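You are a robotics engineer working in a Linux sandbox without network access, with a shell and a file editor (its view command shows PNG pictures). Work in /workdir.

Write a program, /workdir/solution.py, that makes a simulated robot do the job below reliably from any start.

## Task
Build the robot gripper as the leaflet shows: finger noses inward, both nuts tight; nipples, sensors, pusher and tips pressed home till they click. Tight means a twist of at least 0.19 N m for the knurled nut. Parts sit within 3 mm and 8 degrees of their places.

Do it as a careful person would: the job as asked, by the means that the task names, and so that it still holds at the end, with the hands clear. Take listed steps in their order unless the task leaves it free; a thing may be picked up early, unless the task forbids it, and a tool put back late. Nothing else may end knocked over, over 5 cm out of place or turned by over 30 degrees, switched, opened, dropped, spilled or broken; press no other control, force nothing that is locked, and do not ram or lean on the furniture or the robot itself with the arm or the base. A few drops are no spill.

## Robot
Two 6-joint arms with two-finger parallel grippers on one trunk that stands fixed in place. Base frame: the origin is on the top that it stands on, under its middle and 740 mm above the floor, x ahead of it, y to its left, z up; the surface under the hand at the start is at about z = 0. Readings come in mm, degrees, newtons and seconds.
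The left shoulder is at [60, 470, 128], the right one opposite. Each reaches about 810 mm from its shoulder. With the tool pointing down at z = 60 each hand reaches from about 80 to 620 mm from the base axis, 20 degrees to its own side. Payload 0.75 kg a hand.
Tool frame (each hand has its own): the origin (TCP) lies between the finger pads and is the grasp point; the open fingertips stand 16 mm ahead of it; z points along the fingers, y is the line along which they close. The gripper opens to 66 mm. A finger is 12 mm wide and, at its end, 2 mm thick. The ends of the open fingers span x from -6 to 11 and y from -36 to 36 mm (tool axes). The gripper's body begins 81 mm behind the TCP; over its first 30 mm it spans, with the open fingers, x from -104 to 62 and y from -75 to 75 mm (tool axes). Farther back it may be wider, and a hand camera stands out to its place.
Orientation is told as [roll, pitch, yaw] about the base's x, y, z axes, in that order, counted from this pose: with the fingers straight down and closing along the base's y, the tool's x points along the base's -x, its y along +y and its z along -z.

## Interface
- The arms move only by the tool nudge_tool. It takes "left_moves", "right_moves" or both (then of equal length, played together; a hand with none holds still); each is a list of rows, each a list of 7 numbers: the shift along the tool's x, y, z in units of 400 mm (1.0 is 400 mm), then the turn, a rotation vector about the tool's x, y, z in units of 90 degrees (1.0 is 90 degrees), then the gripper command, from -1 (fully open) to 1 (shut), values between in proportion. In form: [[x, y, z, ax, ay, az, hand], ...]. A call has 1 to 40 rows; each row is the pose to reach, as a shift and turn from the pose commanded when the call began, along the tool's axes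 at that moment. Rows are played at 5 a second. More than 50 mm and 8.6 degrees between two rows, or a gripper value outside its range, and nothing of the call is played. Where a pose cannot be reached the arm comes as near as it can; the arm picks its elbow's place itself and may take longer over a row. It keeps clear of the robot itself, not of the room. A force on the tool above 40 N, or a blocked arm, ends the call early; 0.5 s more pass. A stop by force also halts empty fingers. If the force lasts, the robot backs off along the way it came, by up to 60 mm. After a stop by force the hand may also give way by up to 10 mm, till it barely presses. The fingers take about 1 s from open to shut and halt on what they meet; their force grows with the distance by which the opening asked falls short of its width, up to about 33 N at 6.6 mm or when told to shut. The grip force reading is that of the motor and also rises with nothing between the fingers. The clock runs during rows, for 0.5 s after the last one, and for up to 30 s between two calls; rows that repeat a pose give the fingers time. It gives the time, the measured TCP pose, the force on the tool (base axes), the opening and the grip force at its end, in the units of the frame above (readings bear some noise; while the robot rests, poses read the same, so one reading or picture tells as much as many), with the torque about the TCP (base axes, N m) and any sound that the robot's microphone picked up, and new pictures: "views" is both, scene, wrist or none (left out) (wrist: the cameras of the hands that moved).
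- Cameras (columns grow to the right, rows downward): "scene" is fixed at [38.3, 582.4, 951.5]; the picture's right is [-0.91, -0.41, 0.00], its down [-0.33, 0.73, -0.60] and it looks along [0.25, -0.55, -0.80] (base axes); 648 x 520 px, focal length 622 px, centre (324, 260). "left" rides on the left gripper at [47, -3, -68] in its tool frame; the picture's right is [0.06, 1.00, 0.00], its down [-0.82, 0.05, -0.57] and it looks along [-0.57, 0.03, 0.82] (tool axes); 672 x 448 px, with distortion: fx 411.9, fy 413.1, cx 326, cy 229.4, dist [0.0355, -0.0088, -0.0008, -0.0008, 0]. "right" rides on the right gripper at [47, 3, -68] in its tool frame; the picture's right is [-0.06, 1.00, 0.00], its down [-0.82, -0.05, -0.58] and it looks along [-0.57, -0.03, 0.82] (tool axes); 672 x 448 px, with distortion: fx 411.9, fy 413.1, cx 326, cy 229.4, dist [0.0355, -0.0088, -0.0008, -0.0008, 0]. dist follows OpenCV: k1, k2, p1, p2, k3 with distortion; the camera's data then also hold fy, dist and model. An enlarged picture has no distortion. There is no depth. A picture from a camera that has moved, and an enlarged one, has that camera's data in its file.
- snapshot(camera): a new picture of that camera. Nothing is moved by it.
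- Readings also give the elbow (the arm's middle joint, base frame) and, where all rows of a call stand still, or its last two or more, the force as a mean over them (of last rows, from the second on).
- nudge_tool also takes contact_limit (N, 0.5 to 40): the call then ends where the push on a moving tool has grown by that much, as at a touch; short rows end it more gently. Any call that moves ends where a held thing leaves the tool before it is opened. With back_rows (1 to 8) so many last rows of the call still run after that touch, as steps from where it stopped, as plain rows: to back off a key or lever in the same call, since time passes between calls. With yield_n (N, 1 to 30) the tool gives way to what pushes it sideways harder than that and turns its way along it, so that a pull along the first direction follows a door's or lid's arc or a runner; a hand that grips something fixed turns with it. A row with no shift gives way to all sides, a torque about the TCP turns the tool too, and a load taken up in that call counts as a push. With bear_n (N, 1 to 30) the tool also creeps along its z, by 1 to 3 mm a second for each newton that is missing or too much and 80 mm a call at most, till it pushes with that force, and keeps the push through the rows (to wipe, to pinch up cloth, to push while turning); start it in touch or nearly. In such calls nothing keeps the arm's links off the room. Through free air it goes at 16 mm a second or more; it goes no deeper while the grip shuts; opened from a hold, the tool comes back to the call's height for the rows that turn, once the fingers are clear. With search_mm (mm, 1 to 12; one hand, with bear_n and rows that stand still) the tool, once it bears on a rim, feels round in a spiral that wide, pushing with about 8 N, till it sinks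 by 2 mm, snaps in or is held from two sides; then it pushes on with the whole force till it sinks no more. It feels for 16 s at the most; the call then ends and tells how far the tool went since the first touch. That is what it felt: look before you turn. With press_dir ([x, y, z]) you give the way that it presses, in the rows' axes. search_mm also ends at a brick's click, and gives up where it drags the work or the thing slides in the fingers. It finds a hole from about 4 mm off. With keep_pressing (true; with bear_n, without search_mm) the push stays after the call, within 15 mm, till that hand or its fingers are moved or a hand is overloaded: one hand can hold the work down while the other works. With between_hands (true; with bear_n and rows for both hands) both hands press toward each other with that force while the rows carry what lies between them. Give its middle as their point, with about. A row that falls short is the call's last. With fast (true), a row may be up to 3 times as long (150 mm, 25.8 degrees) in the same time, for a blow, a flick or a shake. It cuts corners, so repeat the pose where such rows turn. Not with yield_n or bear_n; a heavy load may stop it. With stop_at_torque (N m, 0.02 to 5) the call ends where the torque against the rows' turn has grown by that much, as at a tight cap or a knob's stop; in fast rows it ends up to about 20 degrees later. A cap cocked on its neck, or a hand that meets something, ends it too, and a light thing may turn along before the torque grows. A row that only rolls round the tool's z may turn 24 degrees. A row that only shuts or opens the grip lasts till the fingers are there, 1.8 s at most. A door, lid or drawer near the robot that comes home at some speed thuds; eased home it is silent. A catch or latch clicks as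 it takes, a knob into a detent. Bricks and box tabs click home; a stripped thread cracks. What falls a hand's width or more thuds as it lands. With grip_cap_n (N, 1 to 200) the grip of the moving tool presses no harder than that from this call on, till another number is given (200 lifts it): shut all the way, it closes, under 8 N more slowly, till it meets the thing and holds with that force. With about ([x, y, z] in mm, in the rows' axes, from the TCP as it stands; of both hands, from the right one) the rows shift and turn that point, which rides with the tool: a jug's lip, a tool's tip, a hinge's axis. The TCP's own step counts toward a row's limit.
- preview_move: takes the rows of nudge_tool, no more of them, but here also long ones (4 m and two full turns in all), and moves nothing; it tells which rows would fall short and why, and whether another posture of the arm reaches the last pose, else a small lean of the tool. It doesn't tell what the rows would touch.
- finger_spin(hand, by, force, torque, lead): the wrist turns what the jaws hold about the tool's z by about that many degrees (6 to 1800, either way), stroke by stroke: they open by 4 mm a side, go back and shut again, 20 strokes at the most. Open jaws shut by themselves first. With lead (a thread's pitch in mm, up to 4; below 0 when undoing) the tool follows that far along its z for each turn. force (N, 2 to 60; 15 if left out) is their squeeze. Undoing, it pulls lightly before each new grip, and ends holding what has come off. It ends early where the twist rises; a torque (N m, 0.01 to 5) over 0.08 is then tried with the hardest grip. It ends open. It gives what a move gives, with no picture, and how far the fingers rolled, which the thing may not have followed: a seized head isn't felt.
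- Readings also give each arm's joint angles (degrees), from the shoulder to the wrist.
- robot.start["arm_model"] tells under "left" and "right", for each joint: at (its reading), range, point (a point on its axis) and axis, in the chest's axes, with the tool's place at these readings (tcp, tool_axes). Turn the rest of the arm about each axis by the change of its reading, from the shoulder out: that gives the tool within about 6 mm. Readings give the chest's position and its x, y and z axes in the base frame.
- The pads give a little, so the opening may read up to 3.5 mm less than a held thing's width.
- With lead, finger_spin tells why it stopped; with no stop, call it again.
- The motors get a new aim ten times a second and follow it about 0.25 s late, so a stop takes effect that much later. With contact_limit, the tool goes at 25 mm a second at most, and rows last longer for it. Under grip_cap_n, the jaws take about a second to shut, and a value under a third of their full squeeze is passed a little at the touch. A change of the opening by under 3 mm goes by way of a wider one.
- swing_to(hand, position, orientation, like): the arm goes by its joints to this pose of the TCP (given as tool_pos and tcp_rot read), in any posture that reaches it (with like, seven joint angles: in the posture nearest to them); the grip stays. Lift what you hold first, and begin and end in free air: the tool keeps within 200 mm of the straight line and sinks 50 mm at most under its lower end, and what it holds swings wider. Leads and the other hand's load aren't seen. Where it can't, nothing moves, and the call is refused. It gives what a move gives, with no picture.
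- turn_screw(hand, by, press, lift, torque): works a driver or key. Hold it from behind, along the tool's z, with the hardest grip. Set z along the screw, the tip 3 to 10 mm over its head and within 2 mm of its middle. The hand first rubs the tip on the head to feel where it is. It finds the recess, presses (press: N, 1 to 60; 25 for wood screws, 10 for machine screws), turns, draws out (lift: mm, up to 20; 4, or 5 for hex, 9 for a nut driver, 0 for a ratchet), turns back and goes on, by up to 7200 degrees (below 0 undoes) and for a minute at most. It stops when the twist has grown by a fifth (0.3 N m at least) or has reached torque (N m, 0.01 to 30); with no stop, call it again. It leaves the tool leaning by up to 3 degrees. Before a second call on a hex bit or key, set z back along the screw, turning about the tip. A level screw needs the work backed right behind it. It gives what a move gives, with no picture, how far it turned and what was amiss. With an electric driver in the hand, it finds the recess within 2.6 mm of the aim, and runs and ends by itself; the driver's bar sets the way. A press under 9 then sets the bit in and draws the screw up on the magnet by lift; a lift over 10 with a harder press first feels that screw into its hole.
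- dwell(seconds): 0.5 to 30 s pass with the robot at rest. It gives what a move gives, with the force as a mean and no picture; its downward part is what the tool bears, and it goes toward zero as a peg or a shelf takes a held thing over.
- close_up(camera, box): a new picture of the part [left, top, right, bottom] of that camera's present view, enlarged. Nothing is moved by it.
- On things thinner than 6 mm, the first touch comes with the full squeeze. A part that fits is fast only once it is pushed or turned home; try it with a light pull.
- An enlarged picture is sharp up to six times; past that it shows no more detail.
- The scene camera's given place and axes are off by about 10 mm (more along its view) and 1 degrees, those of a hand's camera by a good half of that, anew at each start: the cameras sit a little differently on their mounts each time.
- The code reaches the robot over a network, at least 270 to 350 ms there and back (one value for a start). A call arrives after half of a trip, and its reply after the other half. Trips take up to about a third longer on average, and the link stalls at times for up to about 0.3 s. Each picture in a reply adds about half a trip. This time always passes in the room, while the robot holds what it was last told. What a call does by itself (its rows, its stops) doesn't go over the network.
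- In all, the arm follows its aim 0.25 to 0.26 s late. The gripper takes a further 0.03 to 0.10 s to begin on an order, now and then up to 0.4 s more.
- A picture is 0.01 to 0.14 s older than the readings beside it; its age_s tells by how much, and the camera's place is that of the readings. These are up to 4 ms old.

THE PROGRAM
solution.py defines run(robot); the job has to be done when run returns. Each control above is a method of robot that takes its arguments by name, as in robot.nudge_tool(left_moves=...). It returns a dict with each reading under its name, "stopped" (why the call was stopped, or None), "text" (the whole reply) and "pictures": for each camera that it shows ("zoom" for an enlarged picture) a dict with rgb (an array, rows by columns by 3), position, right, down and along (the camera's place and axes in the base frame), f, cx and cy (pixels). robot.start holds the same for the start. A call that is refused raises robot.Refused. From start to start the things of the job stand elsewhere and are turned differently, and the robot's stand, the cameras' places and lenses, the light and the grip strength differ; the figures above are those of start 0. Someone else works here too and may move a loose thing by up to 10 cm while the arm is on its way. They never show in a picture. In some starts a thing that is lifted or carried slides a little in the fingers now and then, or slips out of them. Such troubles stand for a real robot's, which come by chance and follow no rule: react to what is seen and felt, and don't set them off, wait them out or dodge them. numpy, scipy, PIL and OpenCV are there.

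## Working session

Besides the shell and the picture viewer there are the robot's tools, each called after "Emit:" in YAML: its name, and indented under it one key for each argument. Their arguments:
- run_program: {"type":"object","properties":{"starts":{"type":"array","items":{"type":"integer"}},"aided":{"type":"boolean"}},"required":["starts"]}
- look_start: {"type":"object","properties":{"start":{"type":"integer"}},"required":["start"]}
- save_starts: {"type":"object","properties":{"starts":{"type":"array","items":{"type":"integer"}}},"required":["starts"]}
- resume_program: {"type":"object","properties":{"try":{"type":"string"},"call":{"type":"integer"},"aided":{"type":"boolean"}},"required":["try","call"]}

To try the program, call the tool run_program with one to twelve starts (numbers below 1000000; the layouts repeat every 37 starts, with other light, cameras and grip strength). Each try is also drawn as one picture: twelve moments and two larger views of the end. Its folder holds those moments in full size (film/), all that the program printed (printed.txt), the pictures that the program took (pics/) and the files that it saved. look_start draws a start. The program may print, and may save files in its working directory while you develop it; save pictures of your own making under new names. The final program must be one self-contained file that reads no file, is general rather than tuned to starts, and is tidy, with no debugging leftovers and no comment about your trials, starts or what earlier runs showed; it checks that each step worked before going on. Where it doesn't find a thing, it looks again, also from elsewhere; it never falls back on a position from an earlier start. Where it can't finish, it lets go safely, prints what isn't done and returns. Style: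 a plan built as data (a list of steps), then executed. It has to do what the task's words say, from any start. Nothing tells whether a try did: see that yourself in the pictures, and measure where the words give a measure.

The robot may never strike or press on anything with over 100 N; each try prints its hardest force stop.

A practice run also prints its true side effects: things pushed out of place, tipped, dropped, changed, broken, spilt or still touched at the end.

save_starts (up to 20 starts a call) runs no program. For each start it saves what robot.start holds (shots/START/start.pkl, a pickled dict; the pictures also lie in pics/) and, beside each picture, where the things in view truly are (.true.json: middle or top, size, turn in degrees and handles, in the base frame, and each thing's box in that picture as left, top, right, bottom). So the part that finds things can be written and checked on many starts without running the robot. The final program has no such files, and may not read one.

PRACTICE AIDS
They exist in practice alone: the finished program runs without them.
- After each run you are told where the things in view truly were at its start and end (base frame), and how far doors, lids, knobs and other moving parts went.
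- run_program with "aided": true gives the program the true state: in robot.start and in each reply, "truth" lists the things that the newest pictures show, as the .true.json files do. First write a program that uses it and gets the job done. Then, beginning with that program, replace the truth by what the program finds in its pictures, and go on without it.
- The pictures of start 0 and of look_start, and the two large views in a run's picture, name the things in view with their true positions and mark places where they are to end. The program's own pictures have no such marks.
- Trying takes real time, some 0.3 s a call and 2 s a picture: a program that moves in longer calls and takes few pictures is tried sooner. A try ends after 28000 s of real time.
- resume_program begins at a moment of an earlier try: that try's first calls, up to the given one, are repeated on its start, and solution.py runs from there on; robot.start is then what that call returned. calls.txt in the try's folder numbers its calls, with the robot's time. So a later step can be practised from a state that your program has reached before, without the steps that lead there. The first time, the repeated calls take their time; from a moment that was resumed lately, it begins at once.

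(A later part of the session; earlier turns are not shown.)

```bash
cd /workdir && cat src/f_arm.py src/d_kin.py
```

```text
# ---------------------------------------------------------------- moving an arm

TRAVEL_HEIGHT = 200.0
SAG = np.array([0.0, 0.15, 0.145, 1.0, 1.0, 1.0])  # degrees for one N m of the arm's own weight
GIVE = np.array([0.27, 0.25, 0.3, 0.55, 0.55, 0.55])  # degrees that a joint yields to one N m more
ROW_UNITS = np.array([400, 400, 400, 90, 90, 90])
WIDEST = 66.0


class Mishap(Exception):
    """Something did not go as planned; the step has to be taken up again."""


class Arm:
    """One arm, told in true poses; it allows for the sag, the give and the friction of its joints."""

    def __init__(self, robot, side):
        self.robot, self.side = robot, side
        self.sign = 1 if side == "left" else -1
        mount = inverse(self._read_tool(robot.start)) @ camera_pose(robot.start["pictures"][side])
        self.chain = TrueChain((60, 470 * self.sign, 128), mount)
        self.asked, self.gripped, self.load = WIDEST, 0.0, 0.0
        self.part = self.held = None
        self.ways = np.zeros(6)
        self.heard = ""
        self._note(robot.start)
        self.aim = self.joints

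    def _read_tool(self, reply):
        rotation = Rotation.from_euler("xyz", reply[self.side + "_tcp_rot"], degrees=True)
        return pose(reply[self.side + "_tool_pos"], rotation.as_matrix() @ TOOL_DOWN)

    def _note(self, reply):
        read = self._read_tool(reply)
        self.reply = reply
        self.joints = self.chain.joints(read)
        self.opening = reply[self.side + "_opening"]
        self.twist = -read[:3, 2] @ reply[self.side + "_ft_torque"]
        self.heard += reply.get("heard") or ""

    def _check(self, reply):
        self._note(reply)
        if self.reply["stopped"]:
            self.aim = self.joints
        if self.opening < self.gripped - 3.5:
            self.part, self.gripped, self.load = None, 0.0, 0.0
            raise Mishap("the part slipped out of the fingers")
        if self.reply["stopped"]:
            raise Mishap(self.reply["stopped"])

    def _send(self, twists, **options):
        grip = float(np.clip(1 - 2 * self.asked / WIDEST, -1, 1))
        rows = [(twist / ROW_UNITS).tolist() + [grip] for twist in twists]
        try:
            self._check(self.robot.nudge_tool(**{self.side + "_moves": rows}, **options))
        except self.robot.Refused as refusal:
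            raise Mishap(f"a move was refused ({refusal})") from None

    @property
    def tool(self):
        return self.chain.true_tool(self.joints)

    @property
    def body(self):
        """Where the held part is."""
        return self.tool @ self.held

    @property
    def clicked(self):
        """Whether a part was heard to click home, and not to come loose after that."""
        return self.heard.rfind("snap") > self.heard.rfind("pop")

    def polar(self, radius, bearing, yaw=0.0, lean=0.0, height=235.0):
        """A pose told from the shoulder, with angles counted toward the other arm."""
        place = self.chain.shoulder + turn((0, 0, -self.sign * bearing)) @ (radius, 0, 0)
        return pose((*place[:2], height), tool_rotation(-self.sign * (bearing + yaw), lean))

    def margin(self, tool):
        """How many degrees the tightest joint has to spare at this pose."""
        joints = self.chain.readings_for(tool)
        return min((joints - JOINT_LOW).min(), (JOINT_HIGH - joints).min())

    def crowding(self, tool):
        """How deep the hand is in the zones round the trunk and its own mount where it may be held off."""
        hand = apply(tool, (0, 0, -50))[:2]
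        return max(135 - length(hand), 195 - length(hand - self.chain.shoulder[:2]), 0)

    def is_held_off(self, tool):
        """Whether the robot would keep the hand from this pose to guard its own body."""
        if not self.crowding(tool):
            return False
        twist = twist_between(self.chain.tool(self.aim), self.chain.tool(self.chain.readings_for(tool)))
        reply = self.robot.preview_move(**{self.side + "_moves": [(twist / ROW_UNITS).tolist() + [0.0]]})
        return "no clear posture" in reply["text"]

    def raised(self, tool, height):
        """The pose so much higher; it slants off the arm's mount, and draws in and tilts as the reach asks."""
        height, inward = max(height, 0), (self.chain.shoulder - tool[:3, 3]) * (1, 1, 0)
        tool = shifted(tool, UP * height - unit(inward) * np.clip(165 - length(inward), 0, 0.6 * height))
        while self.chain.readings_for(tool)[2] < JOINT_LOW[2] + 2:
            tool = shifted(tool, 2 * unit(inward))
        return self.chain.true_tool(self.chain.readings_for(tool).clip(JOINT_LOW - 3, JOINT_HIGH + 3))

    def lead(self, joints, push=0.0):
        """How far the aim has to be ahead of joints that go on their ways and push down so hard."""
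        weight = self.chain.weight(joints)
        friction = np.array([0.3, 0.17 + 0.083 * abs(weight[1]), 0.45, 0.1, 0.06, 0.25])
        borne = (push - self.load) * self.chain.levers(joints)[:, 2]
        return friction * self.ways - SAG * weight - GIVE * borne

    def swing(self, tool):
        """Goes to the pose by the joints; row by row, if the robot finds no way itself."""
        joints = self.chain.readings_for(tool)
        self.ways = np.sign(joints - self.joints)
        aim = joints + self.lead(joints)
        goal = self.chain.tool(aim)
        angles = Rotation.from_matrix(goal[:3, :3] @ TOOL_DOWN).as_euler("xyz", degrees=True)
        like = np.insert(aim * (-self.sign, 1, 1, -self.sign, 1, -self.sign), 2, 0)
        try:
            self._check(self.robot.swing_to(hand=self.side, position=goal[:3, 3].tolist(),
                                            orientation=angles.tolist(), like=like.tolist()))
            self.aim = aim + self.joints - joints
        except self.robot.Refused:
            log(N(), 'SWING REFUSED', self.joints, joints)
            way = np.linspace(self.joints, joints, int(abs(joints - self.joints).sum() / 4) + 2)
            for first in range(1, len(way), 25):
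                self.play(way[first:first + 25])

    def play(self, path, push=0.0, free=1.0, **options):
        """Plays a row for each set of joint readings.

        Of what the joints miss in the end, the share `free` is laid to the arm and the rest to a touch.
        """
        start, last, twists = self.chain.tool(self.aim), self.joints, [np.zeros(6)]
        for index, joints in enumerate(path):
            moving = abs(joints - last) > 0.03
            self.ways = np.where(moving, np.sign(joints - last), self.ways)
            last = np.where(moving, joints, last)
            if push:
                self.ways[1:3] = 1
            aim = joints + self.lead(joints, push * min((index + 1) / min(len(path), 4), 1))
            twist = twist_between(start, self.chain.tool(aim))
            step = twist - twists[-1]
            count = int(max(length(step[:3]) / 48, length(step[3:]) / 8)) + 1
            twists += list(np.linspace(twists[-1], twist, count + 1)[1:])
        self._send(twists[1:], **options)
        self.aim = aim + free * (self.joints - path[-1])

    def glide(self, tool, step=25.0, **options):
        """A straight move through free air."""
        start = self.tool
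        twist = twist_between(start, tool)
        count = min(int(max(length(twist[:3]) / step, length(twist[3:]) / 6)) + 1, 30)
        path = [self.chain.readings_for(nudged(start, twist * (index + 1) / count))
                for index in range(count)]
        self.play(path + path[-1:], **options)

    def miss(self, tool, point):
        return apply(tool, point) - apply(self.tool, point)

    def steer(self, tool, point, rub=0.0, **options):
        """A short move of the tool's point, then a spiral of radius `rub` made by the wrist.

        The wrist also does the work of heavy joints that would have to turn back.
        """
        wanted = np.r_[self.miss(tool, point), turn_vector(tool @ inverse(self.tool))]
        if length(wanted[:3]) > 30 or length(wanted[3:]) > 12:
            raise Mishap("the hand does not get there")
        true = self.chain.joints(self.tool)
        _, points, axes = self.chain.walk(true)
        slopes = np.c_[np.cross(axes, apply(self.tool, point) - points) * RAD, axes].T
        care = np.array([1, 1, 0.4, 1, 1, 1])
        onward = np.r_[self.ways[:3], 0, 0, 0]
        for bounds in (np.where(onward > 0, 0, -20), np.where(onward < 0, 0, 20)), (-20, 20):
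            best = lsq_linear(slopes * care[:, None], wanted * care, bounds, method="bvls")
            if best.cost < 0.6:
                break
        goal = self.joints + best.x
        path = list(np.linspace(self.joints, goal, int(length(wanted[:3]) / 4) + 3)[1:])
        for row in np.arange(1, 6.5 * rub):
            circling = np.array([np.cos(0.9 * row), np.sin(0.9 * row), 0.35 * np.sin(0.55 * row)])
            wrist = np.linalg.solve(slopes[FLAT, 3:], circling * (1 + row / 6.5 * (1 - 1 / rub)))
            path.append(goal + np.r_[0, 0, 0, wrist])
        self.play(path + [goal] * bool(rub), **options)

    def press(self, push, **options):
        """Pushes straight down on what the hand or its load touches."""
        self.ways = np.zeros(6)
        self.play([self.joints] * 6, push, free=0, **options)

    def relax(self, push):
        """Takes all but this push off the hand, so that it stays where it is when the fingers open."""
        self.ways, self.load = np.zeros(6), 0.0
        self.play([self.joints] * 2, push, free=0)

    def roll(self, by, rests=0, **options):
        """Turns the last joint alone."""
        count = int(abs(by) / 20) + 1
        angles = np.r_[np.arange(1, count + 1) * by / count, [by] * rests]
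        self._send(np.outer(angles, (0, 0, 0, 0, 0, 1)), **options)
        self.ways[5] = np.sign(by)
        self.aim = self.aim + (0, 0, 0, 0, 0, by)

    def set_jaws(self, opening, **options):
        self.asked, self.gripped = opening, 0.0
        self._send([np.zeros(6)], **options)

    def look(self):
        if self.side not in self.reply["pictures"]:
            self._send([np.zeros(6)], views="wrist")
        return Shot(self.reply["pictures"][self.side], self.chain, self.joints, self.opening)

# ---------------------------------------------------------------- arm kinematics

TOOL_DOWN = np.diag([-1.0, 1.0, -1.0])
UPPER_ARM = np.array([59.55, 0.0, 300.0])
FOREARM = 300.0
HAND = 199.7
JOINT_AXES = np.array([(0, 0, 1), (0, 1, 0), (0, 1, 0), (0, 0, 1), (0, 1, 0), (0, 0, 1)], float)
LINKS = np.array([(0, 0, 0), UPPER_ARM, (0, 0, FOREARM), (0, 0, 0), (0, 0, 0), (0, 0, HAND)])
JOINT_LOW = np.array([-150, -90, 22, -100, 12, -171])
JOINT_HIGH = np.array([150, 67, 168, 100, 122, 171])


def tool_rotation(yaw, lean=0.0):
    """The tool pointing down, its camera looking along yaw, its fingers leaning that way."""
    return turn((0, 0, yaw)) @ turn((0, -lean, 0)) @ TOOL_DOWN


class Chain:
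    """The six joints of one arm."""

    def __init__(self, shoulder):
        self.shoulder = np.asarray(shoulder, float)

    def walk(self, joints):
        """The tool's pose, and a point on each joint's axis with that axis."""
        rotation, point, points, axes = np.eye(3), self.shoulder, [], []
        for angle, axis, link in zip(joints, JOINT_AXES, LINKS):
            points.append(point)
            axes.append(rotation @ axis)
            rotation = rotation @ turn(axis * angle)
            point = point + rotation @ link
        return pose(point, rotation), np.array(points), np.array(axes)

    def tool(self, joints):
        return self.walk(joints)[0]

    def levers(self, joints):
        """Each joint's torque (N m) for a force of one newton on the tool, by base axis."""
        tool, points, axes = self.walk(joints)
        return np.cross(axes, tool[:3, 3] - points) / 1000

    def joints(self, tool):
        """The elbow-up posture for a pose; beyond reach, the arm stretched toward it."""
        wrist = tool[:3, 3] - HAND * tool[:3, 2] - self.shoulder
        upper, bend = length(UPPER_ARM), np.arctan2(UPPER_ARM[0], UPPER_ARM[2])
        elbow = np.arccos(np.clip((wrist @ wrist - upper ** 2 - FOREARM ** 2)
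                                  / (2 * upper * FOREARM), -1, 1))
        lift = (np.arctan2(length(wrist[:2]), wrist[2])
                - np.arctan2(FOREARM * np.sin(elbow), upper + FOREARM * np.cos(elbow)))
        arm = np.degrees([np.arctan2(wrist[1], wrist[0]), lift - bend, elbow + bend])
        rest = turn((0, -arm[1] - arm[2], 0)) @ turn((0, 0, -arm[0])) @ tool[:3, :3]
        return np.r_[arm, np.degrees([np.arctan2(rest[1, 2], rest[0, 2]),
                                      np.arccos(np.clip(rest[2, 2], -1, 1)),
                                      np.arctan2(rest[2, 1], -rest[2, 0])])]

    def weight(self, joints):
        """The torque (N m) that the arm's own weight puts on each joint."""
        tool, points, axes = self.walk(joints)
        torques = np.zeros(6)
        for centre, mass, carriers in (((points[1] + points[2]) / 2, 0.8, 2),
                                       ((points[2] + points[3]) / 2, 0.7, 3),
                                       (points[3] + 90 * tool[:3, 2], 0.9, 6)):
            torques[:carriers] -= np.cross(axes, centre - points)[:carriers, 2] * mass * 9.81e-3
        return torques


def jaws_shape(opening):
    """The gripper's fingers in the tool's frame, with the edges that outline them to the camera."""
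    blade = np.array([(-25.7, 6.6, -50), (-1.9, -0.08, 15.47), (8.11, -0.08, 15.47),
                      (8.11, 1.53, 15.47), (14.15, 15.12, -15), (21.1, 30.7, -50),
                      (-1.9, 1.53, 15.47), (-25.7, 30.7, -50), (21.1, 6.6, -50)])
    root = np.array([(x, y, z) for x, z in ((16, -30), (26, -46), (-20, -30), (26, -55))
                     for y in (12, 70)])
    shape = Shape()
    for side in (1, -1):
        corners = (blade + (0, opening / 2, 0)) * (1, side, 1)
        shape.lines += zip(corners[:4], corners[1:5])
        shape.solid(corners).solid((root + (0, opening / 2, 0)) * (1, side, 1))
    return shape


class TrueChain(Chain):
    """An arm with the errors that its readings do not show.

    These are six joint offsets, the give of four joints under weight, the sideways offset of the
    last joint, and the twist of the camera on its mount.
    """

    DOUBTS = np.r_[[3.0] * 6, 0.1, 0.2, 0.3, 0.3, 1.5, 1.5, 4, 5, 7, 0.5, 0.5, 0.5]

    def __init__(self, shoulder, mount):
        super().__init__(shoulder)
        self.given_mount = mount
        self.errors = np.zeros(len(self.DOUBTS))

    @property
    def mount(self):
        return nudged(self.given_mount, self.errors[12:])

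    def _bent(self, joints):
        return self.errors[:6] + np.r_[0, self.errors[6:10], 0] * self.weight(joints)

    def _offset(self, roll):
        return turn((0, 0, -roll)) @ np.r_[self.errors[10:12], 0]

    def true_tool(self, joints):
        """Where the tool is at these readings."""
        true = joints + self._bent(joints)
        return self.tool(true) @ pose(self._offset(true[5]))

    def readings_for(self, tool):
        """What the joints read when the tool truly is at this pose."""
        true = self.joints(tool @ pose(-self._offset(self.joints(tool)[5])))
        return true - self._bent(true - self._bent(true - self._bent(true)))

    def camera(self, joints):
        return self.true_tool(joints) @ self.mount

    def camera_slopes(self, joints):
        """The camera's twist for one unit of each error."""
        true = joints + self._bent(joints)
        _, points, axes = self.walk(true)
        turns = retell(self.camera(joints)) @ np.c_[np.cross(points, axes) * RAD, axes].T
        aside = retell(flat_pose(0, 0, 0, true[5]) @ self.mount)[:, :2]
        return np.c_[turns, (turns * self.weight(joints))[:, 1:5], aside, np.eye(6)]
```

```bash
cd /workdir && sed -n 1,300p src/i_job.py
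```

```text
# ---------------------------------------------------------------- handling parts

class Handler:
    """Takes, carries and sets down parts, with one arm at a time, and keeps the map up to date."""

    def __init__(self, arms, table):
        self.arms, self.table = arms, table
        self.arm = arms[0]
        self.vain_searches = 0

    def in_view(self):
        """All that a picture may show: the things of the map and the held part."""
        arm = self.arm
        return self.table.everything + ([Thing(arm.part.kind, arm.body)] if arm.part else [])

    def aloft(self, tool):
        return self.arm.raised(tool, TRAVEL_HEIGHT - tool[2, 3])

    def room_at(self, tool):
        """The least distance from anything of the hand and its load at this pose."""
        arm = self.arm
        shapes = [(hand_shape(WIDEST), tool)] + ([(SHAPES[arm.part.kind], tool @ arm.held)] if arm.part else [])
        return min(gap_between(shape, place, self.table.everything) for shape, place in shapes)

    def travel(self, tool):
        """Rises and swings to high above the pose; draws the arm in if it would brush something."""
        arm = self.arm
        if arm.tool[2, 3] < TRAVEL_HEIGHT - 20:
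            arm.glide(self.aloft(arm.tool), 35)
        goal = self.aloft(tool)
        way = np.linspace(arm.joints, arm.chain.readings_for(goal), 12)
        rooms = [self.room_at(arm.chain.true_tool(joints)) for joints in way]
        if min(rooms) < min(15, rooms[0], rooms[-1]):
            log('    detour', np.round(rooms))
            for joints in way[0], way[-1]:
                arm.swing(arm.polar(290, -arm.sign * joints[0]))
        arm.swing(goal)

    def park(self):
        self.travel(self.arm.polar(*PARKED))

    def use(self, arm):
        if arm is not self.arm:
            self.park()
            self.arm = arm

    def look_round(self, spot, kinds):
        """Looks the table over, near the spot first, till no part of these kinds is missing."""
        def rank(view):
            arm, tool = view
            camera = tool @ arm.chain.mount
            middle = camera[:2, 3] - camera[:2, 2] * camera[2, 3] / camera[2, 2]
            return length(middle - spot) // 130, arm is not self.arm, length(middle - spot)

        views = sorted(((arm, arm.polar(*view)) for arm in self.arms if not arm.part for view in SURVEY), key=rank)
        for first in range(0, len(views), 4):
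            shots = []
            for arm, tool in views[first:first + 4]:
                self.use(arm)
                arm.asked = WIDEST
                self.travel(tool)
                shots.append(arm.look())
            self.table.review(shots)
            log(N(), '   looked round', self.table.missing(self.table.counts), [(t.kind, t.spot.round(), round(lean_of(t.body))) for kind in kinds for t in self.table.of_kind(kind)])
            if not self.table.missing(kinds):
                return
        self.vain_searches += 1

    def locate(self, thing):
        """Finds the thing from close by; it is struck from the map if it is not there."""
        shot = self.arm.look()
        match = shot.seek(thing.shape, shot.frame(thing), spread(2.5, 2.5, 0.4, 0.15, 0.15, 5),
                          shot.before(thing, self.in_view()))
        log(N(), '  seen', thing.kind, round(match.quality, 2), round(match.weakest, 2), len(match.points), twist_between(thing.place, shot.camera @ match.frame))
        if match.quality < 0.4 or thing.kind in LARGE and match.weakest < 0.58:
            self.table.things.remove(thing)
            raise Mishap(f"the {thing.kind} is not where it was")
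        thing.place = levelled(shot.camera @ match.frame, thing.place[2, 3])

    def come_down(self, tool):
        """Lowers the open hand to the pose, and does so anew if it ends too far off."""
        arm = self.arm
        for attempt in range(3):
            if attempt:
                arm.glide(arm.raised(tool, 25))
            arm.glide(shifted(tool, UP * 6), 12)
            arm.steer(tool, PINCH)
            st(arm, 'at part', tool)
            if abs(arm.miss(tool, PINCH)).max() < 2 + attempt:
                return
        raise Mishap("the hand does not get there")

    def grip(self, thing, carry):
        self.use(carry.arm)
        arm = self.arm
        self.travel(thing.body @ carry.grasp)
        arm.asked = carry.width + 14
        arm.glide(arm.raised(thing.body @ carry.grasp, HOVER), views="wrist")
        self.table.failed_grasps.append(thing.body @ carry.grasp)
        self.locate(thing)
        self.come_down(thing.body @ carry.grasp)
        arm.set_jaws(0, grip_cap_n=6 if thing.kind == "ring" else 200)
        st(arm, 'shut', thing.body @ carry.grasp)
        if abs(arm.opening + 1 - carry.width) > 4:
            raise Mishap(f"the fingers missed the {thing.kind}")
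        self.table.failed_grasps.pop()
        self.table.things.remove(thing)
        arm.part, arm.gripped = thing, arm.opening
        arm.held = inverse(arm.tool) @ thing.body
        arm.held[1, 3] -= apply(arm.held @ carry.grasp, PINCH)[1]

    def pick(self, thing, carry):
        """Grips and lifts the thing; puts it straight back if it does not come up as it stood."""
        self.grip(thing, carry)
        arm, tool = self.arm, self.arm.tool
        arm.load = WEIGHTS.get(thing.kind, 0.0)
        arm.glide(arm.raised(tool, HOVER), 12, views="wrist")
        if self.check_hold(arm.look()) < 0.35:
            self.come_down(tool)
            self.let_go()
            raise Mishap(f"the {thing.kind} hangs askew")

    def check_hold(self, shot):
        """Finds how the part sits in the fingers, where it may have slid; tells how sure that is."""
        arm, mount = self.arm, self.arm.chain.mount
        lever = retell(pose(-PINCH) @ arm.held)

        def fit(slide, slack):
            frame = inverse(mount) @ shifted(arm.held, -slide * arm.tool[2, :3])
            return shot.fit(SHAPES[arm.part.kind], frame, lever @ slack @ lever.T, (10, 6, 4, 2.5, 1.5))

        match = fit(0, spread(1, 0.4, 0.5, 1, 2, 1))
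        slid = max((fit(slide, spread(2, 0.4, 1.5, 1, 5, 2)) for slide in (-6, -3, 0, 3, 6, 9)),
                   key=lambda option: option.evidence)
        log(N(), '  held', round(match.quality, 2), len(match.points), twist_between(arm.held, mount @ match.frame), *(['SLID', round(slid.quality, 2), len(slid.points), twist_between(arm.held, mount @ slid.frame)] if slid.quality > match.quality + 0.05 else []))
        if slid.quality > match.quality + 0.08:
            match = slid
        arm.held = mount @ match.frame
        return match.quality

    def let_go(self, push=0.0):
        """Opens as wide as there is room, and lifts the hand off."""
        arm = self.arm
        arm.relax(push)
        roomy = gap_between(hand_shape(round(arm.opening) + 17), arm.tool, self.table.everything) > 3
        arm.part = None
        arm.set_jaws(arm.opening + (17 if roomy else 9))
        st(arm, 'open')
        arm.glide(arm.raised(arm.tool, HOVER), 12, views="wrist")

    def set_down(self, goal):
        arm = self.arm
        self.travel(goal.body @ inverse(arm.held))
        arm.glide(arm.raised(goal.body @ inverse(arm.held), HOVER), views="wrist")
        self.check_hold(arm.look())
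        tool = goal.body @ inverse(arm.held)
        tool = shifted(tool, UP * max(-clearance(tool), 0))
        arm.glide(shifted(tool, UP * 5), 10)
        for _ in range(3):
            if arm.miss(tool, PINCH)[2] < -0.7:
                arm.steer(shifted(tool, -UP), PINCH, free=0.3)
                st(arm, 'on table', tool)
        self.table.things.append(goal)
        self.let_go()
        self.locate(goal)

    def put_away(self):
        """Sets the held part down on a bare spot, as it stood or lay before."""
        arm, part = self.arm, self.arm.part
        planner, grasp = Planner(self.table, part), inverse(arm.held)

        def cost(goal):
            strain = planner.strain(arm, goal.body @ grasp, round(arm.opening) + 9)
            return min(strain, 50 - arm.margin(goal.body @ grasp)) + length(goal.spot - part.spot) / 200

        self.set_down(min((goal for spot in [part.spot, *planner.free_spots(arm, arm)]
                           for stop in planner.turned(spot, part.shape, 15) for goal in alike(stop)
                           if gap_between(goal.shape, goal.place, planner.obstacles) > 5), key=cost))

    def free_hands(self):
        """Leaves both hands open and empty."""
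        for arm in self.arms:
            if arm.part:
                self.use(arm)
                self.put_away()
            elif not arm.asked:
                arm.set_jaws(arm.opening + 10)

    def recover(self, kind):
        """After a mishap: frees the hands, and finds the flange and the parts of this kind anew."""
        spot = self.arm.tool[:2, 3]
        if self.table.missing(["flange"]) and any(arm.part for arm in self.arms):
            self.look_round(spot, ["flange"])
        self.free_hands()
        self.look_round(spot, [kind, "flange"])

    def withdraw(self):
        """Sets down what is still held, and takes the hands clear."""
        for _ in range(3):
            try:
                self.free_hands()
                return self.park()
            except Mishap as mishap:
                print(f"withdraw: {mishap}")


# ---------------------------------------------------------------- building

TIGHT = 0.19  # N m


@dataclass(frozen=True)
class Step:
    """What to do, with which part, and its seat (x, y, z, yaw) on the flange.

    The part goes `depth` deep into or onto its `base`, and may have to click there.
    """
    action: str
    kind: str
    seat: tuple
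    depth: float = 0.0
    base: str = "flange"
    clicks: bool = False


class Builder(Handler):
    """Puts the parts onto the flange."""

    def __init__(self, arms, table):
        super().__init__(arms, table)
        self.seat = self.target = None
        self.done = set()

    @property
    def stack(self):
        """The flange with all that is built onto it."""
        for thing in self.table.of_kind("flange"):
            return thing
        raise Mishap("the flange is not to be seen")

    def rebuild(self, step, seat):
        """Notes that the step's part sits at this pose on the flange or, given None, is not there."""
        before = self.table.built.members
        members = [(shape, frame) for shape, frame in before
                   if shape is not SHAPES[step.kind] or length(frame[:2, 3] - step.seat[:2]) > 1]
        if seat is None:
            self.done -= {other for other in self.done if (other.kind, other.seat[0]) == (step.kind, step.seat[0])}
        else:
            members.append((SHAPES[step.kind], seat))
        self.table.counts[step.kind] -= len(members) - len(before)
        self.stack.shape = self.table.built = group(members)

    def see_stack(self, shot):
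        """The pose of the flange as this shot shows it."""
        stack = self.stack
        match = shot.seek(stack.shape, shot.frame(stack), spread(2, 2, 0.5, 0.15, 0.15, 0.6),
                          shot.before(stack, self.in_view()))
        log(N(), '  stack', round(match.quality, 2), round(match.weakest, 2), len(match.points), twist_between(stack.place, shot.camera @ match.frame))
        if len(match.points) < 50:
            return None
        if match.quality < 0.4 or match.weakest < 0.28:
            self.table.things.remove(stack)
            raise Mishap("the flange is not where it was")
        stack.place = levelled(shot.camera @ match.frame)
        return shot.camera @ match.frame

    def member(self, shot, seen, kind, spot):
        """The pose on the flange of the built part nearest to the spot, and all that may hide it."""
        members, frame = self.table.built.members, inverse(shot.camera) @ seen
        place = min((place for shape, place in members if shape is SHAPES[kind]),
                    key=lambda place: length(place[:3, 3] - spot))
        others = [(shape, frame @ other) for shape, other in members if other is not place]
        return place, others + shot.before(self.stack, self.in_view())

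    def see_base(self, shot, seen, step, seat):
        """The seat as the play of the part that bears it has shifted it."""
        base, others = self.member(shot, seen, step.base, seat[:3, 3])
        frame, rock = inverse(shot.camera) @ seen, 40 / SHAPES[step.base].radius
        match = shot.seek(SHAPES[step.base], frame @ base, spread(1, 1, 0.2, rock, rock, rock), others)
        log(N(), '  base', round(match.quality, 2), len(match.points), twist_between(frame @ base, match.frame))
        if len(match.points) < 30 or match.quality < 0.55:
            return self.seat
        return inverse(frame) @ match.frame @ inverse(base) @ seat

    def see_seated(self, step):
        """How high over its seat the picture shows the step's part; it is struck off if it is not there."""
        shot, shape = self.arm.look(), SHAPES[step.kind]
        seen = self.see_stack(shot)
        seen = self.stack.place if seen is None else seen
        place, others = self.member(shot, seen, step.kind, step.seat[:3])
        self.target = seen @ levelled(place, step.seat[2])
        frame = inverse(shot.camera) @ self.target
        match = max((shot.fit(shape, frame @ pose(UP * height), spread(0.3, 0.3, 1.5, 0.3, 0.3, 2), others=others)
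                     for height in (0, 3, 6)), key=lambda option: option.quality)
        if step.base != "flange":
            in_play = shot.seek(shape, frame, spread(1.2, 1.2, 0.7, 1, 1, 3), others)
            log(N(), '    play', round(match.quality, 2), round(twist_between(frame, match.frame)[2], 1), round(in_play.quality, 2))
            match = in_play if in_play.quality > match.quality - 0.1 else match
```

```bash
cd /workdir && sed -n 300,570p src/i_job.py; cat src/x2.py; cat full.py final_run.py; cat dev.py
```

```text
            match = in_play if in_play.quality > match.quality - 0.1 else match
        log(N(), '  seated', step.kind, round(match.quality, 2), len(match.points), twist_between(frame, match.frame))
        if match.quality < 0.35 and len(match.points) > 30:
            self.rebuild(step, None)
            raise Mishap(f"the {step.kind} is not in its place")
        return twist_between(frame, match.frame)[2]

    def aim(self, step, seat):
        """Finds the held part and its seat in one picture."""
        shot = self.arm.look()
        self.check_hold(shot)
        seen = self.see_stack(shot)
        if seen is not None:
            if step.base != "flange":
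                self.seat = self.see_base(shot, seen, step, seat)
            entry = seen @ self.seat @ pose(UP * step.depth)
            self.target = levelled(entry, entry[2, 3] - step.depth)

    def tool_at(self, height):
        """The tool's pose with the held part so high over its seat."""
        return shifted(self.target, UP * height) @ inverse(self.arm.held)

    @property
    def offset(self):
        return self.arm.body[:3, 3] - self.target[:3, 3]

    def vantage(self):
        """A pose near the seat from which the camera sees the stack past a large held part."""
        arm, shot, stack = self.arm, self.arm.look(), self.stack
        load = [(SHAPES[arm.part.kind], inverse(arm.chain.mount) @ arm.held)]

        def merit(tool):
            if arm.margin(tool) < 0 or self.room_at(tool) < 15:
                return 0
            return len(shot.outline(stack.shape, inverse(tool @ arm.chain.mount) @ stack.place, load)[0])

        return max((self.aloft(self.tool_at(0) @ pose((back, aside, 0)))
                    for back in (0, 60, 120) for aside in (0, -70, 70)), key=merit)

    def sink(self, step):
        """Lowers the lined-up part into its seat, feeling for the way; tells whether it is nearly home."""
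        arm, point = self.arm, self.arm.held[:3, 3]
        arm.heard = ""
        for level, free in ((7, 0.6), (3, 0.4), (-4, 0)):
            arm.steer(self.tool_at(step.depth + level), point, free=free)
            st(arm, 'level %d' % level, self.tool_at(step.depth + level))
        if self.offset[2] > step.depth - 1 and length(self.offset[:2]) > 2:
            arm.steer(self.tool_at(step.depth + 2), point, free=0)
            st(arm, 'recentred', self.tool_at(step.depth + 2))
        for attempt in range(3):
            entered = max(step.depth - self.offset[2], 0)
            if entered < 2.5 and (entered > 1 or not attempt):
                arm.steer(self.tool_at(step.depth - entered - 1), point, rub=3.5, push=2, free=0)
                st(arm, 'rubbed', self.tool_at(step.depth))
        while 2.5 < self.offset[2] < step.depth - 2.5:
            before = self.offset[2]
            arm.steer(self.tool_at(max(before - 12, 0)), point, push=1, free=0)
            st(arm, 'down', self.tool_at(0))
            if self.offset[2] > max(before - 3, 2.5):
                arm.steer(self.tool_at(self.offset[2] - 2), point, rub=2.5, push=4, free=0)
                st(arm, 'rubbed', self.tool_at(0))
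                if self.offset[2] > before - 3:
                    break
        return self.offset[2] < min(step.depth - 2.5, 7) and length(self.offset[:2]) < 6

    def press_home(self, step):
        """Presses ever harder till the part clicks or, if it is not to click, is down; tells whether it is."""
        arm = self.arm
        for push in (8, 14, 20) if step.clicks else (3, 7):
            if arm.clicked:
                break
            arm.press(push, views="wrist")
            st(arm, 'pressed %d' % push, self.tool_at(0))
            self.check_hold(arm.look())
            if self.offset[2] < -7 and step.base == "finger":
                bases = [other for other in self.done if other.kind == step.base]
                self.rebuild(min(bases, key=lambda base: abs(base.seat[0] - step.seat[0])), None)
                raise Mishap(f"the {step.base} has come off")
            if not step.clicks and self.offset[2] < 2:
                return True
        return arm.clicked

    def leave_seated(self, step, seat):
        """Lets go of the part; the step counts as done until a check says otherwise."""
        self.rebuild(step, seat)
        self.done.add(step)
        self.let_go(1.5 if step.clicks else 0.0)

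    def press_again(self, step, seat):
        """Takes a new hold of a part that stands loose in its seat, and presses it home."""
        thing = Thing(step.kind, self.stack.place @ seat)
        self.rebuild(step, None)
        self.table.things.append(thing)
        planner = Planner(self.table, thing)
        carry = cheapest(planner.carry(arm, thing, [thing], HOVER, SLIGHT_LEANS) for arm in self.arms)
        if not carry:
            raise Mishap(f"the {step.kind} cannot be reached")
        carry.arm.heard = ""
        self.grip(thing, carry)
        self.press_home(step)
        self.leave_seated(step, seat)

    def insert(self, step, goal):
        arm = self.arm
        self.seat = seat = inverse(self.stack.place) @ goal.place
        self.target = goal.place
        if step.kind in LARGE:
            self.travel(self.vantage())
            self.aim(step, seat)
        self.travel(self.tool_at(0))
        for attempt in range(5):
            for height in (60, 12):
                arm.glide(arm.raised(self.tool_at(0), step.depth + height), views="wrist")
                self.aim(step, seat)
            save('m', self)
            if self.sink(step) and (self.press_home(step) or attempt > 0 and step.kind in SMALL):
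                break
            log('   NOT SEATED', self.offset)
            arm.glide(arm.raised(arm.tool, step.depth + 12 - self.offset[2]), 8)
        else:
            raise Mishap(f"the {step.kind} does not go in")
        log('   SEATED', attempt, self.offset)
        self.leave_seated(step, seat)
        height = self.see_seated(step)
        if step.clicks and not arm.clicked:
            log('   PRESS AGAIN', arm.heard)
            self.press_again(step, seat)
        if not (self.arm.clicked if step.clicks else height < 2.5):
            log('   LOOSE', height)
            self.rebuild(step, None)
            self.table.things.append(Thing(step.kind, shifted(self.stack.place @ seat, UP * max(height, 0))))

    def mount(self, step):
        """Moves a part one stage on: upright, into reach, or into its seat."""
        seats = alike(Thing(step.kind, self.stack.place @ flat_pose(*step.seat)))
        for thing in sorted(self.table.of_kind(step.kind),
                            key=lambda thing: lean_of(thing.body) + length(thing.spot - seats[0].spot) / 100):
            planner = Planner(self.table, thing)
            if thing.shape is SHAPES[thing.kind]:
                carry = planner.toward_seat(self.arms, seats, step.depth + 12)
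            else:
                carry = planner.toward_upright(self.arms)
            if carry:
                log('##', N(), step.kind, round(lean_of(thing.body)), thing.spot.round(), carry.arm.side, 'direct' if carry.goal in seats else carry.goal.spot, 'cost', round(carry.cost, 1), 'lean', round(180 - lean_of(thing.body @ carry.grasp)), 'joints', carry.arm.chain.joints(thing.body @ carry.grasp).round(), carry.arm.chain.joints(carry.goal.body @ carry.grasp).round())
                self.pick(thing, carry)
                return self.insert(step, carry.goal) if carry.goal in seats else self.set_down(carry.goal)
        raise Mishap(f"no {step.kind} is there to be taken")

    def grip_nut(self, step, roll):
        """Takes a new grip on the nut with the last joint at this angle; tells how high the nut still is."""
        arm = self.arm
        arm.set_jaws(40)
        arm.roll(roll - arm.joints[5], views="wrist")
        height = self.see_seated(step)
        self.rebuild(step, shifted(flat_pose(*step.seat), UP * height))
        tool = pose(self.target[:3, 3] + UP * (height + 26), tool_rotation(yaw_of(arm.tool[:3, :3] @ TOOL_DOWN)))
        tool = tool @ pose((-1.5, 0, 0))
        log('    miss', arm.miss(tool, PINCH))
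        if length(arm.miss(tool, PINCH) * (1, 1, 0.5)) > 2:
            arm.glide(arm.raised(tool, 25))
            self.come_down(tool)
        arm.set_jaws(0, grip_cap_n=200)
        if abs(arm.opening - 24.5) > 3:
            raise Mishap("the fingers missed the nut")
        return height

    def free_rolls(self, arm, spot):
        """The widest run of tool poses over the spot through which the hand can roll freely."""
        bearing = np.degrees(np.arctan2(*(spot - arm.chain.shoulder)[1::-1]))
        tools = [pose(spot, tool_rotation(bearing - roll)) for roll in range(-140, 141, 10)]
        runs = itertools.groupby(tools, lambda tool: not arm.is_held_off(tool)
                                 and gap_between(hand_shape(40), tool, self.table.fixtures) > 12)
        return max((list(run) for free, run in runs if free), key=len, default=[])

    def wring(self, high, idle):
        """Turns the held nut on in short steps, till the fingers walk off it; yields its twist at each."""
        arm, peak, start, firm = self.arm, 0.0, None, 0
        while arm.joints[5] < high - 10 and firm < 3:
            if peak < 0.09:
                start = arm.tool
            elif length(arm.miss(start, PINCH * UP)[:2]) > 3.5:
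                return
            arm.roll(15 if peak < 0.09 else 4, 2)
            peak = max(peak, arm.twist - idle)
            firm += arm.twist - idle > 1.5 * TIGHT
            yield arm.twist - idle

    def tighten(self, step):
        """Runs the nut down in long strokes, then turns it in short steps till the twist is high."""
        spot = apply(self.stack.place, step.seat[:3]) + UP * 28
        self.use(min(self.arms, key=lambda arm: length(spot - arm.chain.shoulder)))
        arm, tools = self.arm, self.free_rolls(self.arm, spot)
        if len(tools) < 5:
            raise Mishap("there is no room to turn the nut")
        low, high = (arm.chain.readings_for(tool)[5] for tool in (tools[0], tools[-1]))
        log('##', N(), 'tighten', arm.side, low, high, arm.chain.joints(tools[0]).round())
        self.travel(tools[0])
        arm.asked = 40
        arm.glide(arm.raised(tools[0], HOVER))
        idle, rises, slips = [0.1], [0.0] * 3, 0
        for _ in range(int(3500 / (high - low)) + 5):
            height = self.grip_nut(step, low)
            run = min((height - 1.0) * 360, high - arm.joints[5])
            if run > 15 and not slips:
                arm.roll(run, 2)
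                idle.append(arm.twist)
                st(arm, 'ran %d %.2f' % (run, arm.twist))
            stroke = list(self.wring(high, np.median(idle)))
            log(N(), '  wrung', np.round(np.array(stroke) * 100).astype(int))
            rises = sorted(rises + stroke)
            slips += max(stroke, default=0) > TIGHT
            if rises[-3] > 1.5 * TIGHT or slips == 4:
                break
        log('   TIGHT', np.round(rises[-4:], 2), round(np.median(idle), 2), slips, arm.reply[arm.side + '_finger_force'])
        self.let_go()
        if rises[-3] > 1.15 * TIGHT and self.see_seated(step) < 2.5:
            self.done.add(step)


PLAN = [
    Step("mount", "sensor", (-63, PORT_Y, 4, 0), 10, clicks=True),
    Step("mount", "sensor", (63, PORT_Y, 4, 0), 10, clicks=True),
    Step("mount", "nipple", (-21, PORT_Y, 4, 30), 10, clicks=True),
    Step("mount", "nipple", (21, PORT_Y, 4, 30), 10, clicks=True),
    Step("mount", "ring", (0, STACK_Y, 14, 0), 8),
    Step("mount", "pin", (-DOWEL_X, STACK_Y, 3, 0), 11),
    Step("mount", "pin", (DOWEL_X, STACK_Y, 3, 0), 11),
    Step("mount", "housing", (0, STACK_Y, 14, 0), 60),
    Step("mount", "piston", (0, STACK_Y, 24, 0), 14, "housing"),
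    Step("mount", "guide", (0, STACK_Y, 38, 0), 36),
    Step("mount", "slide", (-SLIDE_X, STACK_Y, 42, 0), 10, "guide"),
    Step("mount", "slide", (SLIDE_X, STACK_Y, 42, 0), 10, "guide"),
    Step("mount", "cover", (0, STACK_Y, 52, 0), 26),
    Step("mount", "pusher", (0, STACK_Y, 64, 0), 8, "piston", clicks=True),
    Step("mount", "nut", (-STUD_X, STACK_Y, 67, 0), 7),
    Step("tighten", "nut", (-STUD_X, STACK_Y, 61, 0)),
    Step("mount", "nut", (STUD_X, STACK_Y, 67, 0), 7),
    Step("tighten", "nut", (STUD_X, STACK_Y, 61, 0)),
    Step("mount", "finger", (-SLIDE_X, STACK_Y, 62, 0), 16, "slide"),
    Step("mount", "finger", (SLIDE_X, STACK_Y, 62, 180), 16, "slide"),
    Step("mount", "tip", (FINGER_PIN_X - SLIDE_X, STACK_Y, 102, 0), 8, "finger", clicks=True),
    Step("mount", "tip", (SLIDE_X - FINGER_PIN_X, STACK_Y, 102, 0), 8, "finger", clicks=True),
]


def carry_out(builder, plan):
    """Works at the first step that is not done, and looks round after each mishap."""
    tries, troubled = Counter(), False
    while step := next((step for step in plan if step not in builder.done), None):
        tries[step] += 1
        if tries[step] > 14 or builder.vain_searches > 3:
            return
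        begin(builder, step, tries[step])
        try:
            if troubled:
                builder.recover(step.kind)
                troubled = False
            getattr(builder, step.action)(step)
            truth_of(step) if step in builder.done else 0
        except Mishap as mishap:
            log('!!', N(), mishap, builder.arm.tool[:3, 3], builder.arm.reply["clock"])
            save('e', builder)
            print(f"{step.action} {step.kind}: {mishap}")
            troubled = True

import pickle,time,os,traceback
np.set_printoptions(precision=2,suppress=True,linewidth=200,legacy='1.25')
_LF={};_SPY=[None]
def _log(name,a):
    if name not in _LF: _LF[name]=open(name,'w')
    print(' '.join(' '.join(str(x) for x in a).split()),file=_LF[name],flush=True)
def log(*a): _log('log.txt',a)
def log2(*a): _log('log2.txt',a)
def N(): return _SPY[0].n if _SPY[0] else 0
NAMES={'gripper flange':'flange','dowel pin':'pin','orange cushion ring':'ring','yellow housing':'housing','piston':'piston','blue guide plate':'guide','jaw slide':'slide','black cover plate':'cover','gripper finger':'finger','brass hose nipple':'nipple','green sensor':'sensor','knurled nut':'nut','white pusher':'pusher','red finger tip':'tip','pin holder':'rack'}
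class Spy:
    def __init__(s,robot,n=0): s._r=robot;s.start=robot.start;s.Refused=robot.Refused;s.n=n;s.f=open('calls.pkl','wb');_SPY[0]=s;s.b=None;s.told=[];s.truth=[];s.np=0
    def __getattr__(s,name):
        def call(**k):
            r=getattr(s._r,name)(**k);s.n+=1
            d=dict(r);d['pictures']={c:{**p,'rgb':cv2.imencode('.png',np.asarray(p['rgb']))[1]} for c,p in r['pictures'].items()}
            pickle.dump((s.n,name,k,d),s.f);s.f.flush()
            if r.get('heard') and r['heard']!='snap': log(s.n,'HEARD',r['heard'])
            if r.get('truth') and r['pictures']: s.truth=r['truth'];s.odd()
            return r
        return call
    def odd(s):
        if not s.b: return
        known=[(k,apply(t.place@f,sh.middle)) for t in s.b.table.things for sh,f in t.shape.members for k in SHAPES if SHAPES[k] is sh]
        for t in s.truth:
            k=NAMES.get(t['name']);c=np.array(t['centre'])
            if k and not (s.b.arm.part and s.b.arm.part.kind==k) and not any(kk==k and length(p-c)<6 for kk,p in known+s.told):
                s.told.append((k,c));log(s.n,'TRUTH odd',k,c,'yaw',t['yaw'],'tilt',t['tilt'])
def truth_of(step):
    T=_SPY[0].truth;fl=[t for t in T if t['name']=='gripper flange']
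    if fl:
        F=flat_pose(*fl[0]['centre'][:2],0,fl[0]['yaw']);want=apply(flat_pose(*step.seat),SHAPES[step.kind].middle)
        c=[(length(d),d.round(1),t['tilt'],wrap(t['yaw']-fl[0]['yaw'])) for t in T if NAMES.get(t['name'])==step.kind for d in [apply(inverse(F),t['centre'])-want]]
        if c: log('  TRUE',step.kind,*min(c,key=lambda x:x[0])[1:],'flange',fl[0]['centre'],fl[0]['yaw'])
def _kind(sh): return next(k for k in SHAPES if SHAPES[k] is sh)
def _pack(t): return t and (t.kind,t.place,[(_kind(sh),f) for sh,f in t.shape.members],t.evidence)
def _shape(m): return SHAPES[m[0][0]] if len(m)==1 and np.allclose(m[0][1],np.eye(4)) else group([(SHAPES[k],f) for k,f in m])
def _unpack(p): return p and Thing(p[0],p[1],_shape(p[2]),p[3])
def save(name,b):
    t=b.table
    pickle.dump(dict(arm=b.arms.index(b.arm),done=[PLAN.index(x) for x in b.done],n=N(),counts=t.counts,built=[(_kind(sh),f) for sh,f in t.built.members],cov=t.covariance[:36,:36],
      arms=[{**{k:getattr(a,k) for k in('side','sign','asked','ways','joints','opening','aim','gripped','load','heard','held')},'part':_pack(a.part),'err':a.chain.errors,'mount':a.chain.given_mount} for a in b.arms],things=[_pack(x) for x in t.things],fixtures=[_pack(x) for x in t.fixtures]),open('%s%d.pkl'%(name,N()),'wb'))
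def restore(name,robot):
    d=pickle.load(open(name,'rb'));arms=[];robot=Spy(robot,d['n']) if robot else None
    for e in d['arms']:
        a=Arm.__new__(Arm);a.__dict__.update(e);a.robot=robot;a.part=_unpack(e["part"]);a.chain=TrueChain((60,470*a.sign,128),e['mount']);a.reply=dict(pictures={},clock=0);arms.append(a)
    t=Map(a.chain for a in arms)
    for a in arms: a.chain.errors=a.err
    t.things=[_unpack(x) for x in d['things']];t.fixtures=[_unpack(x) for x in d['fixtures']];t.counts=d['counts'];t.built=_shape(d['built']);t.covariance=d['cov']
    b=Builder(arms,t);b.arm=arms[d['arm']];b.done={PLAN[i] for i in d['done']}
    if robot: robot.b=b
    return b
def st(arm,tag,goal=None):
    r=arm.reply;h=arm.side;p=arm.held[:3,3] if arm.part else PINCH
    log(N(),h[0],tag,'miss' if goal is not None else 'pos',(-arm.miss(goal,p) if goal is not None else arm.tool[:3,3]).round(1),turn_vector(arm.tool@inverse(goal)).round(1) if goal is not None else '','F',r[h+'_wrist_force'],'open',arm.opening,r['stopped'] or '',r.get('heard',''))
def begin(b,step,n):
    log('=== STEP',PLAN.index(step),step.action,step.kind,'try',n,'call',N(),'t',b.arm.reply.get('clock'));save('s',b)
    _SPY[0].np+=n>3
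    if _SPY[0].np>12: raise KeyboardInterrupt
def go(b,last=99):
    try:
        carry_out(b,PLAN[:last])
        left=[i for i,x in enumerate(PLAN[:last]) if x not in b.done];log('FAILED' if left else 'ALL DONE',left)
        b.free_hands()
        if not left:
            b.travel(pose(b.stack.place[:3,3]*(1,1,0)+unit((b.arm.chain.shoulder-b.stack.place[:3,3])*(1,1,0))*150,b.arm.polar(300,55)[:3,:3]));b.arm.look();log('FINAL')
            for x in PLAN[:last]: truth_of(x)
        b.park()
    except KeyboardInterrupt: log('FAILED gave up')
    except Exception: log('CRASH',traceback.format_exc()[-900:])
def fresh(robot):
    robot=Spy(robot);arms=[Arm(robot,'left'),Arm(robot,'right')];t=time.process_time();table=survey(robot,arms)
    log('SURVEY missing',table.missing(table.counts),round(time.process_time()-t),[(t.kind,t.spot.round(),round(t.evidence,1)) for t in table.things])
    robot.b=Builder(arms,table);return robot.b
def wrap(a,p=360.0): return (a+p/2)%p-p/2
def run(robot):
    go(fresh(robot))


def run(robot):
    arms = [Arm(robot, "left"), Arm(robot, "right")]
    try:
        builder = Builder(arms, survey(robot, arms))
    except Mishap as mishap:
        print(f"Nothing is done; the table could not be looked over: {mishap}")
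        return
    carry_out(builder, PLAN)
    builder.withdraw()
    undone = [f"{step.action} {step.kind}" for step in PLAN if step not in builder.done]
    print("Not done: " + ", ".join(undone) if undone else "The gripper is built.")
import json,glob,pickle,os,sys
from PIL import Image
for f in sorted(glob.glob('/workdir/src/[a-w]_*.py')): exec(compile(open(f).read(),f,'exec'))
from mont import mont
np.set_printoptions(precision=2,suppress=True,linewidth=170)
def load(png):
    png=glob.glob(png)[0]
    d=json.load(open(png[:-4]+'.json')); d['rgb']=np.array(Image.open(png).convert('RGB'))
    return d
def campose(d):
    M=np.array([d['right'],d['down'],d['along']]).T
    u,s,v=np.linalg.svd(M)
    return pose(d['position'],u@v)
def truth(png):
    return json.load(open(glob.glob(png)[0][:-4]+'.true.json'))['things']
def draw(pic,items,scale=1,crop=False,size=None):
    im=cv2.resize(np.uint8(pic.smooth),None,fx=scale,fy=scale,interpolation=cv2.INTER_CUBIC).copy(); allp=[]
    for it in items:
        sh,T=it[:2]
        m=pic.match(sh,T,1.5,[o[:2] for o in items if o is not it])
        px=pic.project(apply(T,m.points)); e=m.errors(T); allp+=list(px)
        for p,ee,c in zip(px,e,m.clear):
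            col=(0,255,0) if abs(ee)<0.8 and c>0.2 else (255,0,0)
            cv2.circle(im,tuple((((p+.5)*scale-.5)*16).astype(int)),12,col,-1,cv2.LINE_AA,4)
        if len(it)>2 and len(px): cv2.putText(im,it[2],tuple((px.min(0)*scale).astype(int)),0,0.4,(255,255,0),1)
    if crop and allp:
        a=np.array(allp)*scale; lo=np.maximum(a.min(0)-20,0).astype(int); hi=(a.max(0)+20).astype(int)
        im=im[lo[1]:hi[1],lo[0]:hi[0]]
    if size:
        k=size/max(im.shape[:2]); im=cv2.resize(im,None,fx=k,fy=k,interpolation=cv2.INTER_AREA)
    return im
exec(open('/workdir/src/x2.py').read())
def rundir(d): return glob.glob(f'/workdir/runs/{d}' if '_' in d else f'/workdir/runs/{d}*')[0]
def calls(d,lo=0,hi=10**6):
    out=[];f=open(rundir(d)+'/calls.pkl','rb')
    while True:
        try: c=pickle.load(f)
        except Exception: return out
        if c[0]>hi: return out
        if c[0]>=lo:
            for p in c[3]['pictures'].values():
                if np.ndim(p['rgb'])<3: p['rgb']=cv2.imdecode(p['rgb'],1)
            out.append(c)
class Replay:
    def __init__(s,d,start): s.c=calls(d,0,70);s.i=0;s.start=pickle.load(open(f'/workdir/shots/{start}/start.pkl','rb'));s.Refused=KeyError
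    def __getattr__(s,name):
        def call(**k):
            n,nm,kk,r=s.c[s.i];s.i+=1;assert nm==name,(n,nm,name);return r
        return call
def shots_of(d,b,lo=0,hi=10**6):
    out={}
    for n,name,k,r in calls(d,lo,hi):
        for a in b.arms:
            if a.side in r['pictures'] and a.side+'_tool_pos' in r:
                a._note(r);out[n]=a.look()
    return out
log=print
```

Emit:
save_starts:
  starts: [25,24,23]

```text
shots/25: start.pkl, pics/000_scene.true.json, pics/000_right.true.json, pics/000_left.true.json
shots/24: start.pkl, pics/000_scene.true.json, pics/000_right.true.json, pics/000_left.true.json
shots/23: start.pkl, pics/000_scene.true.json, pics/000_right.true.json, pics/000_left.true.json
```

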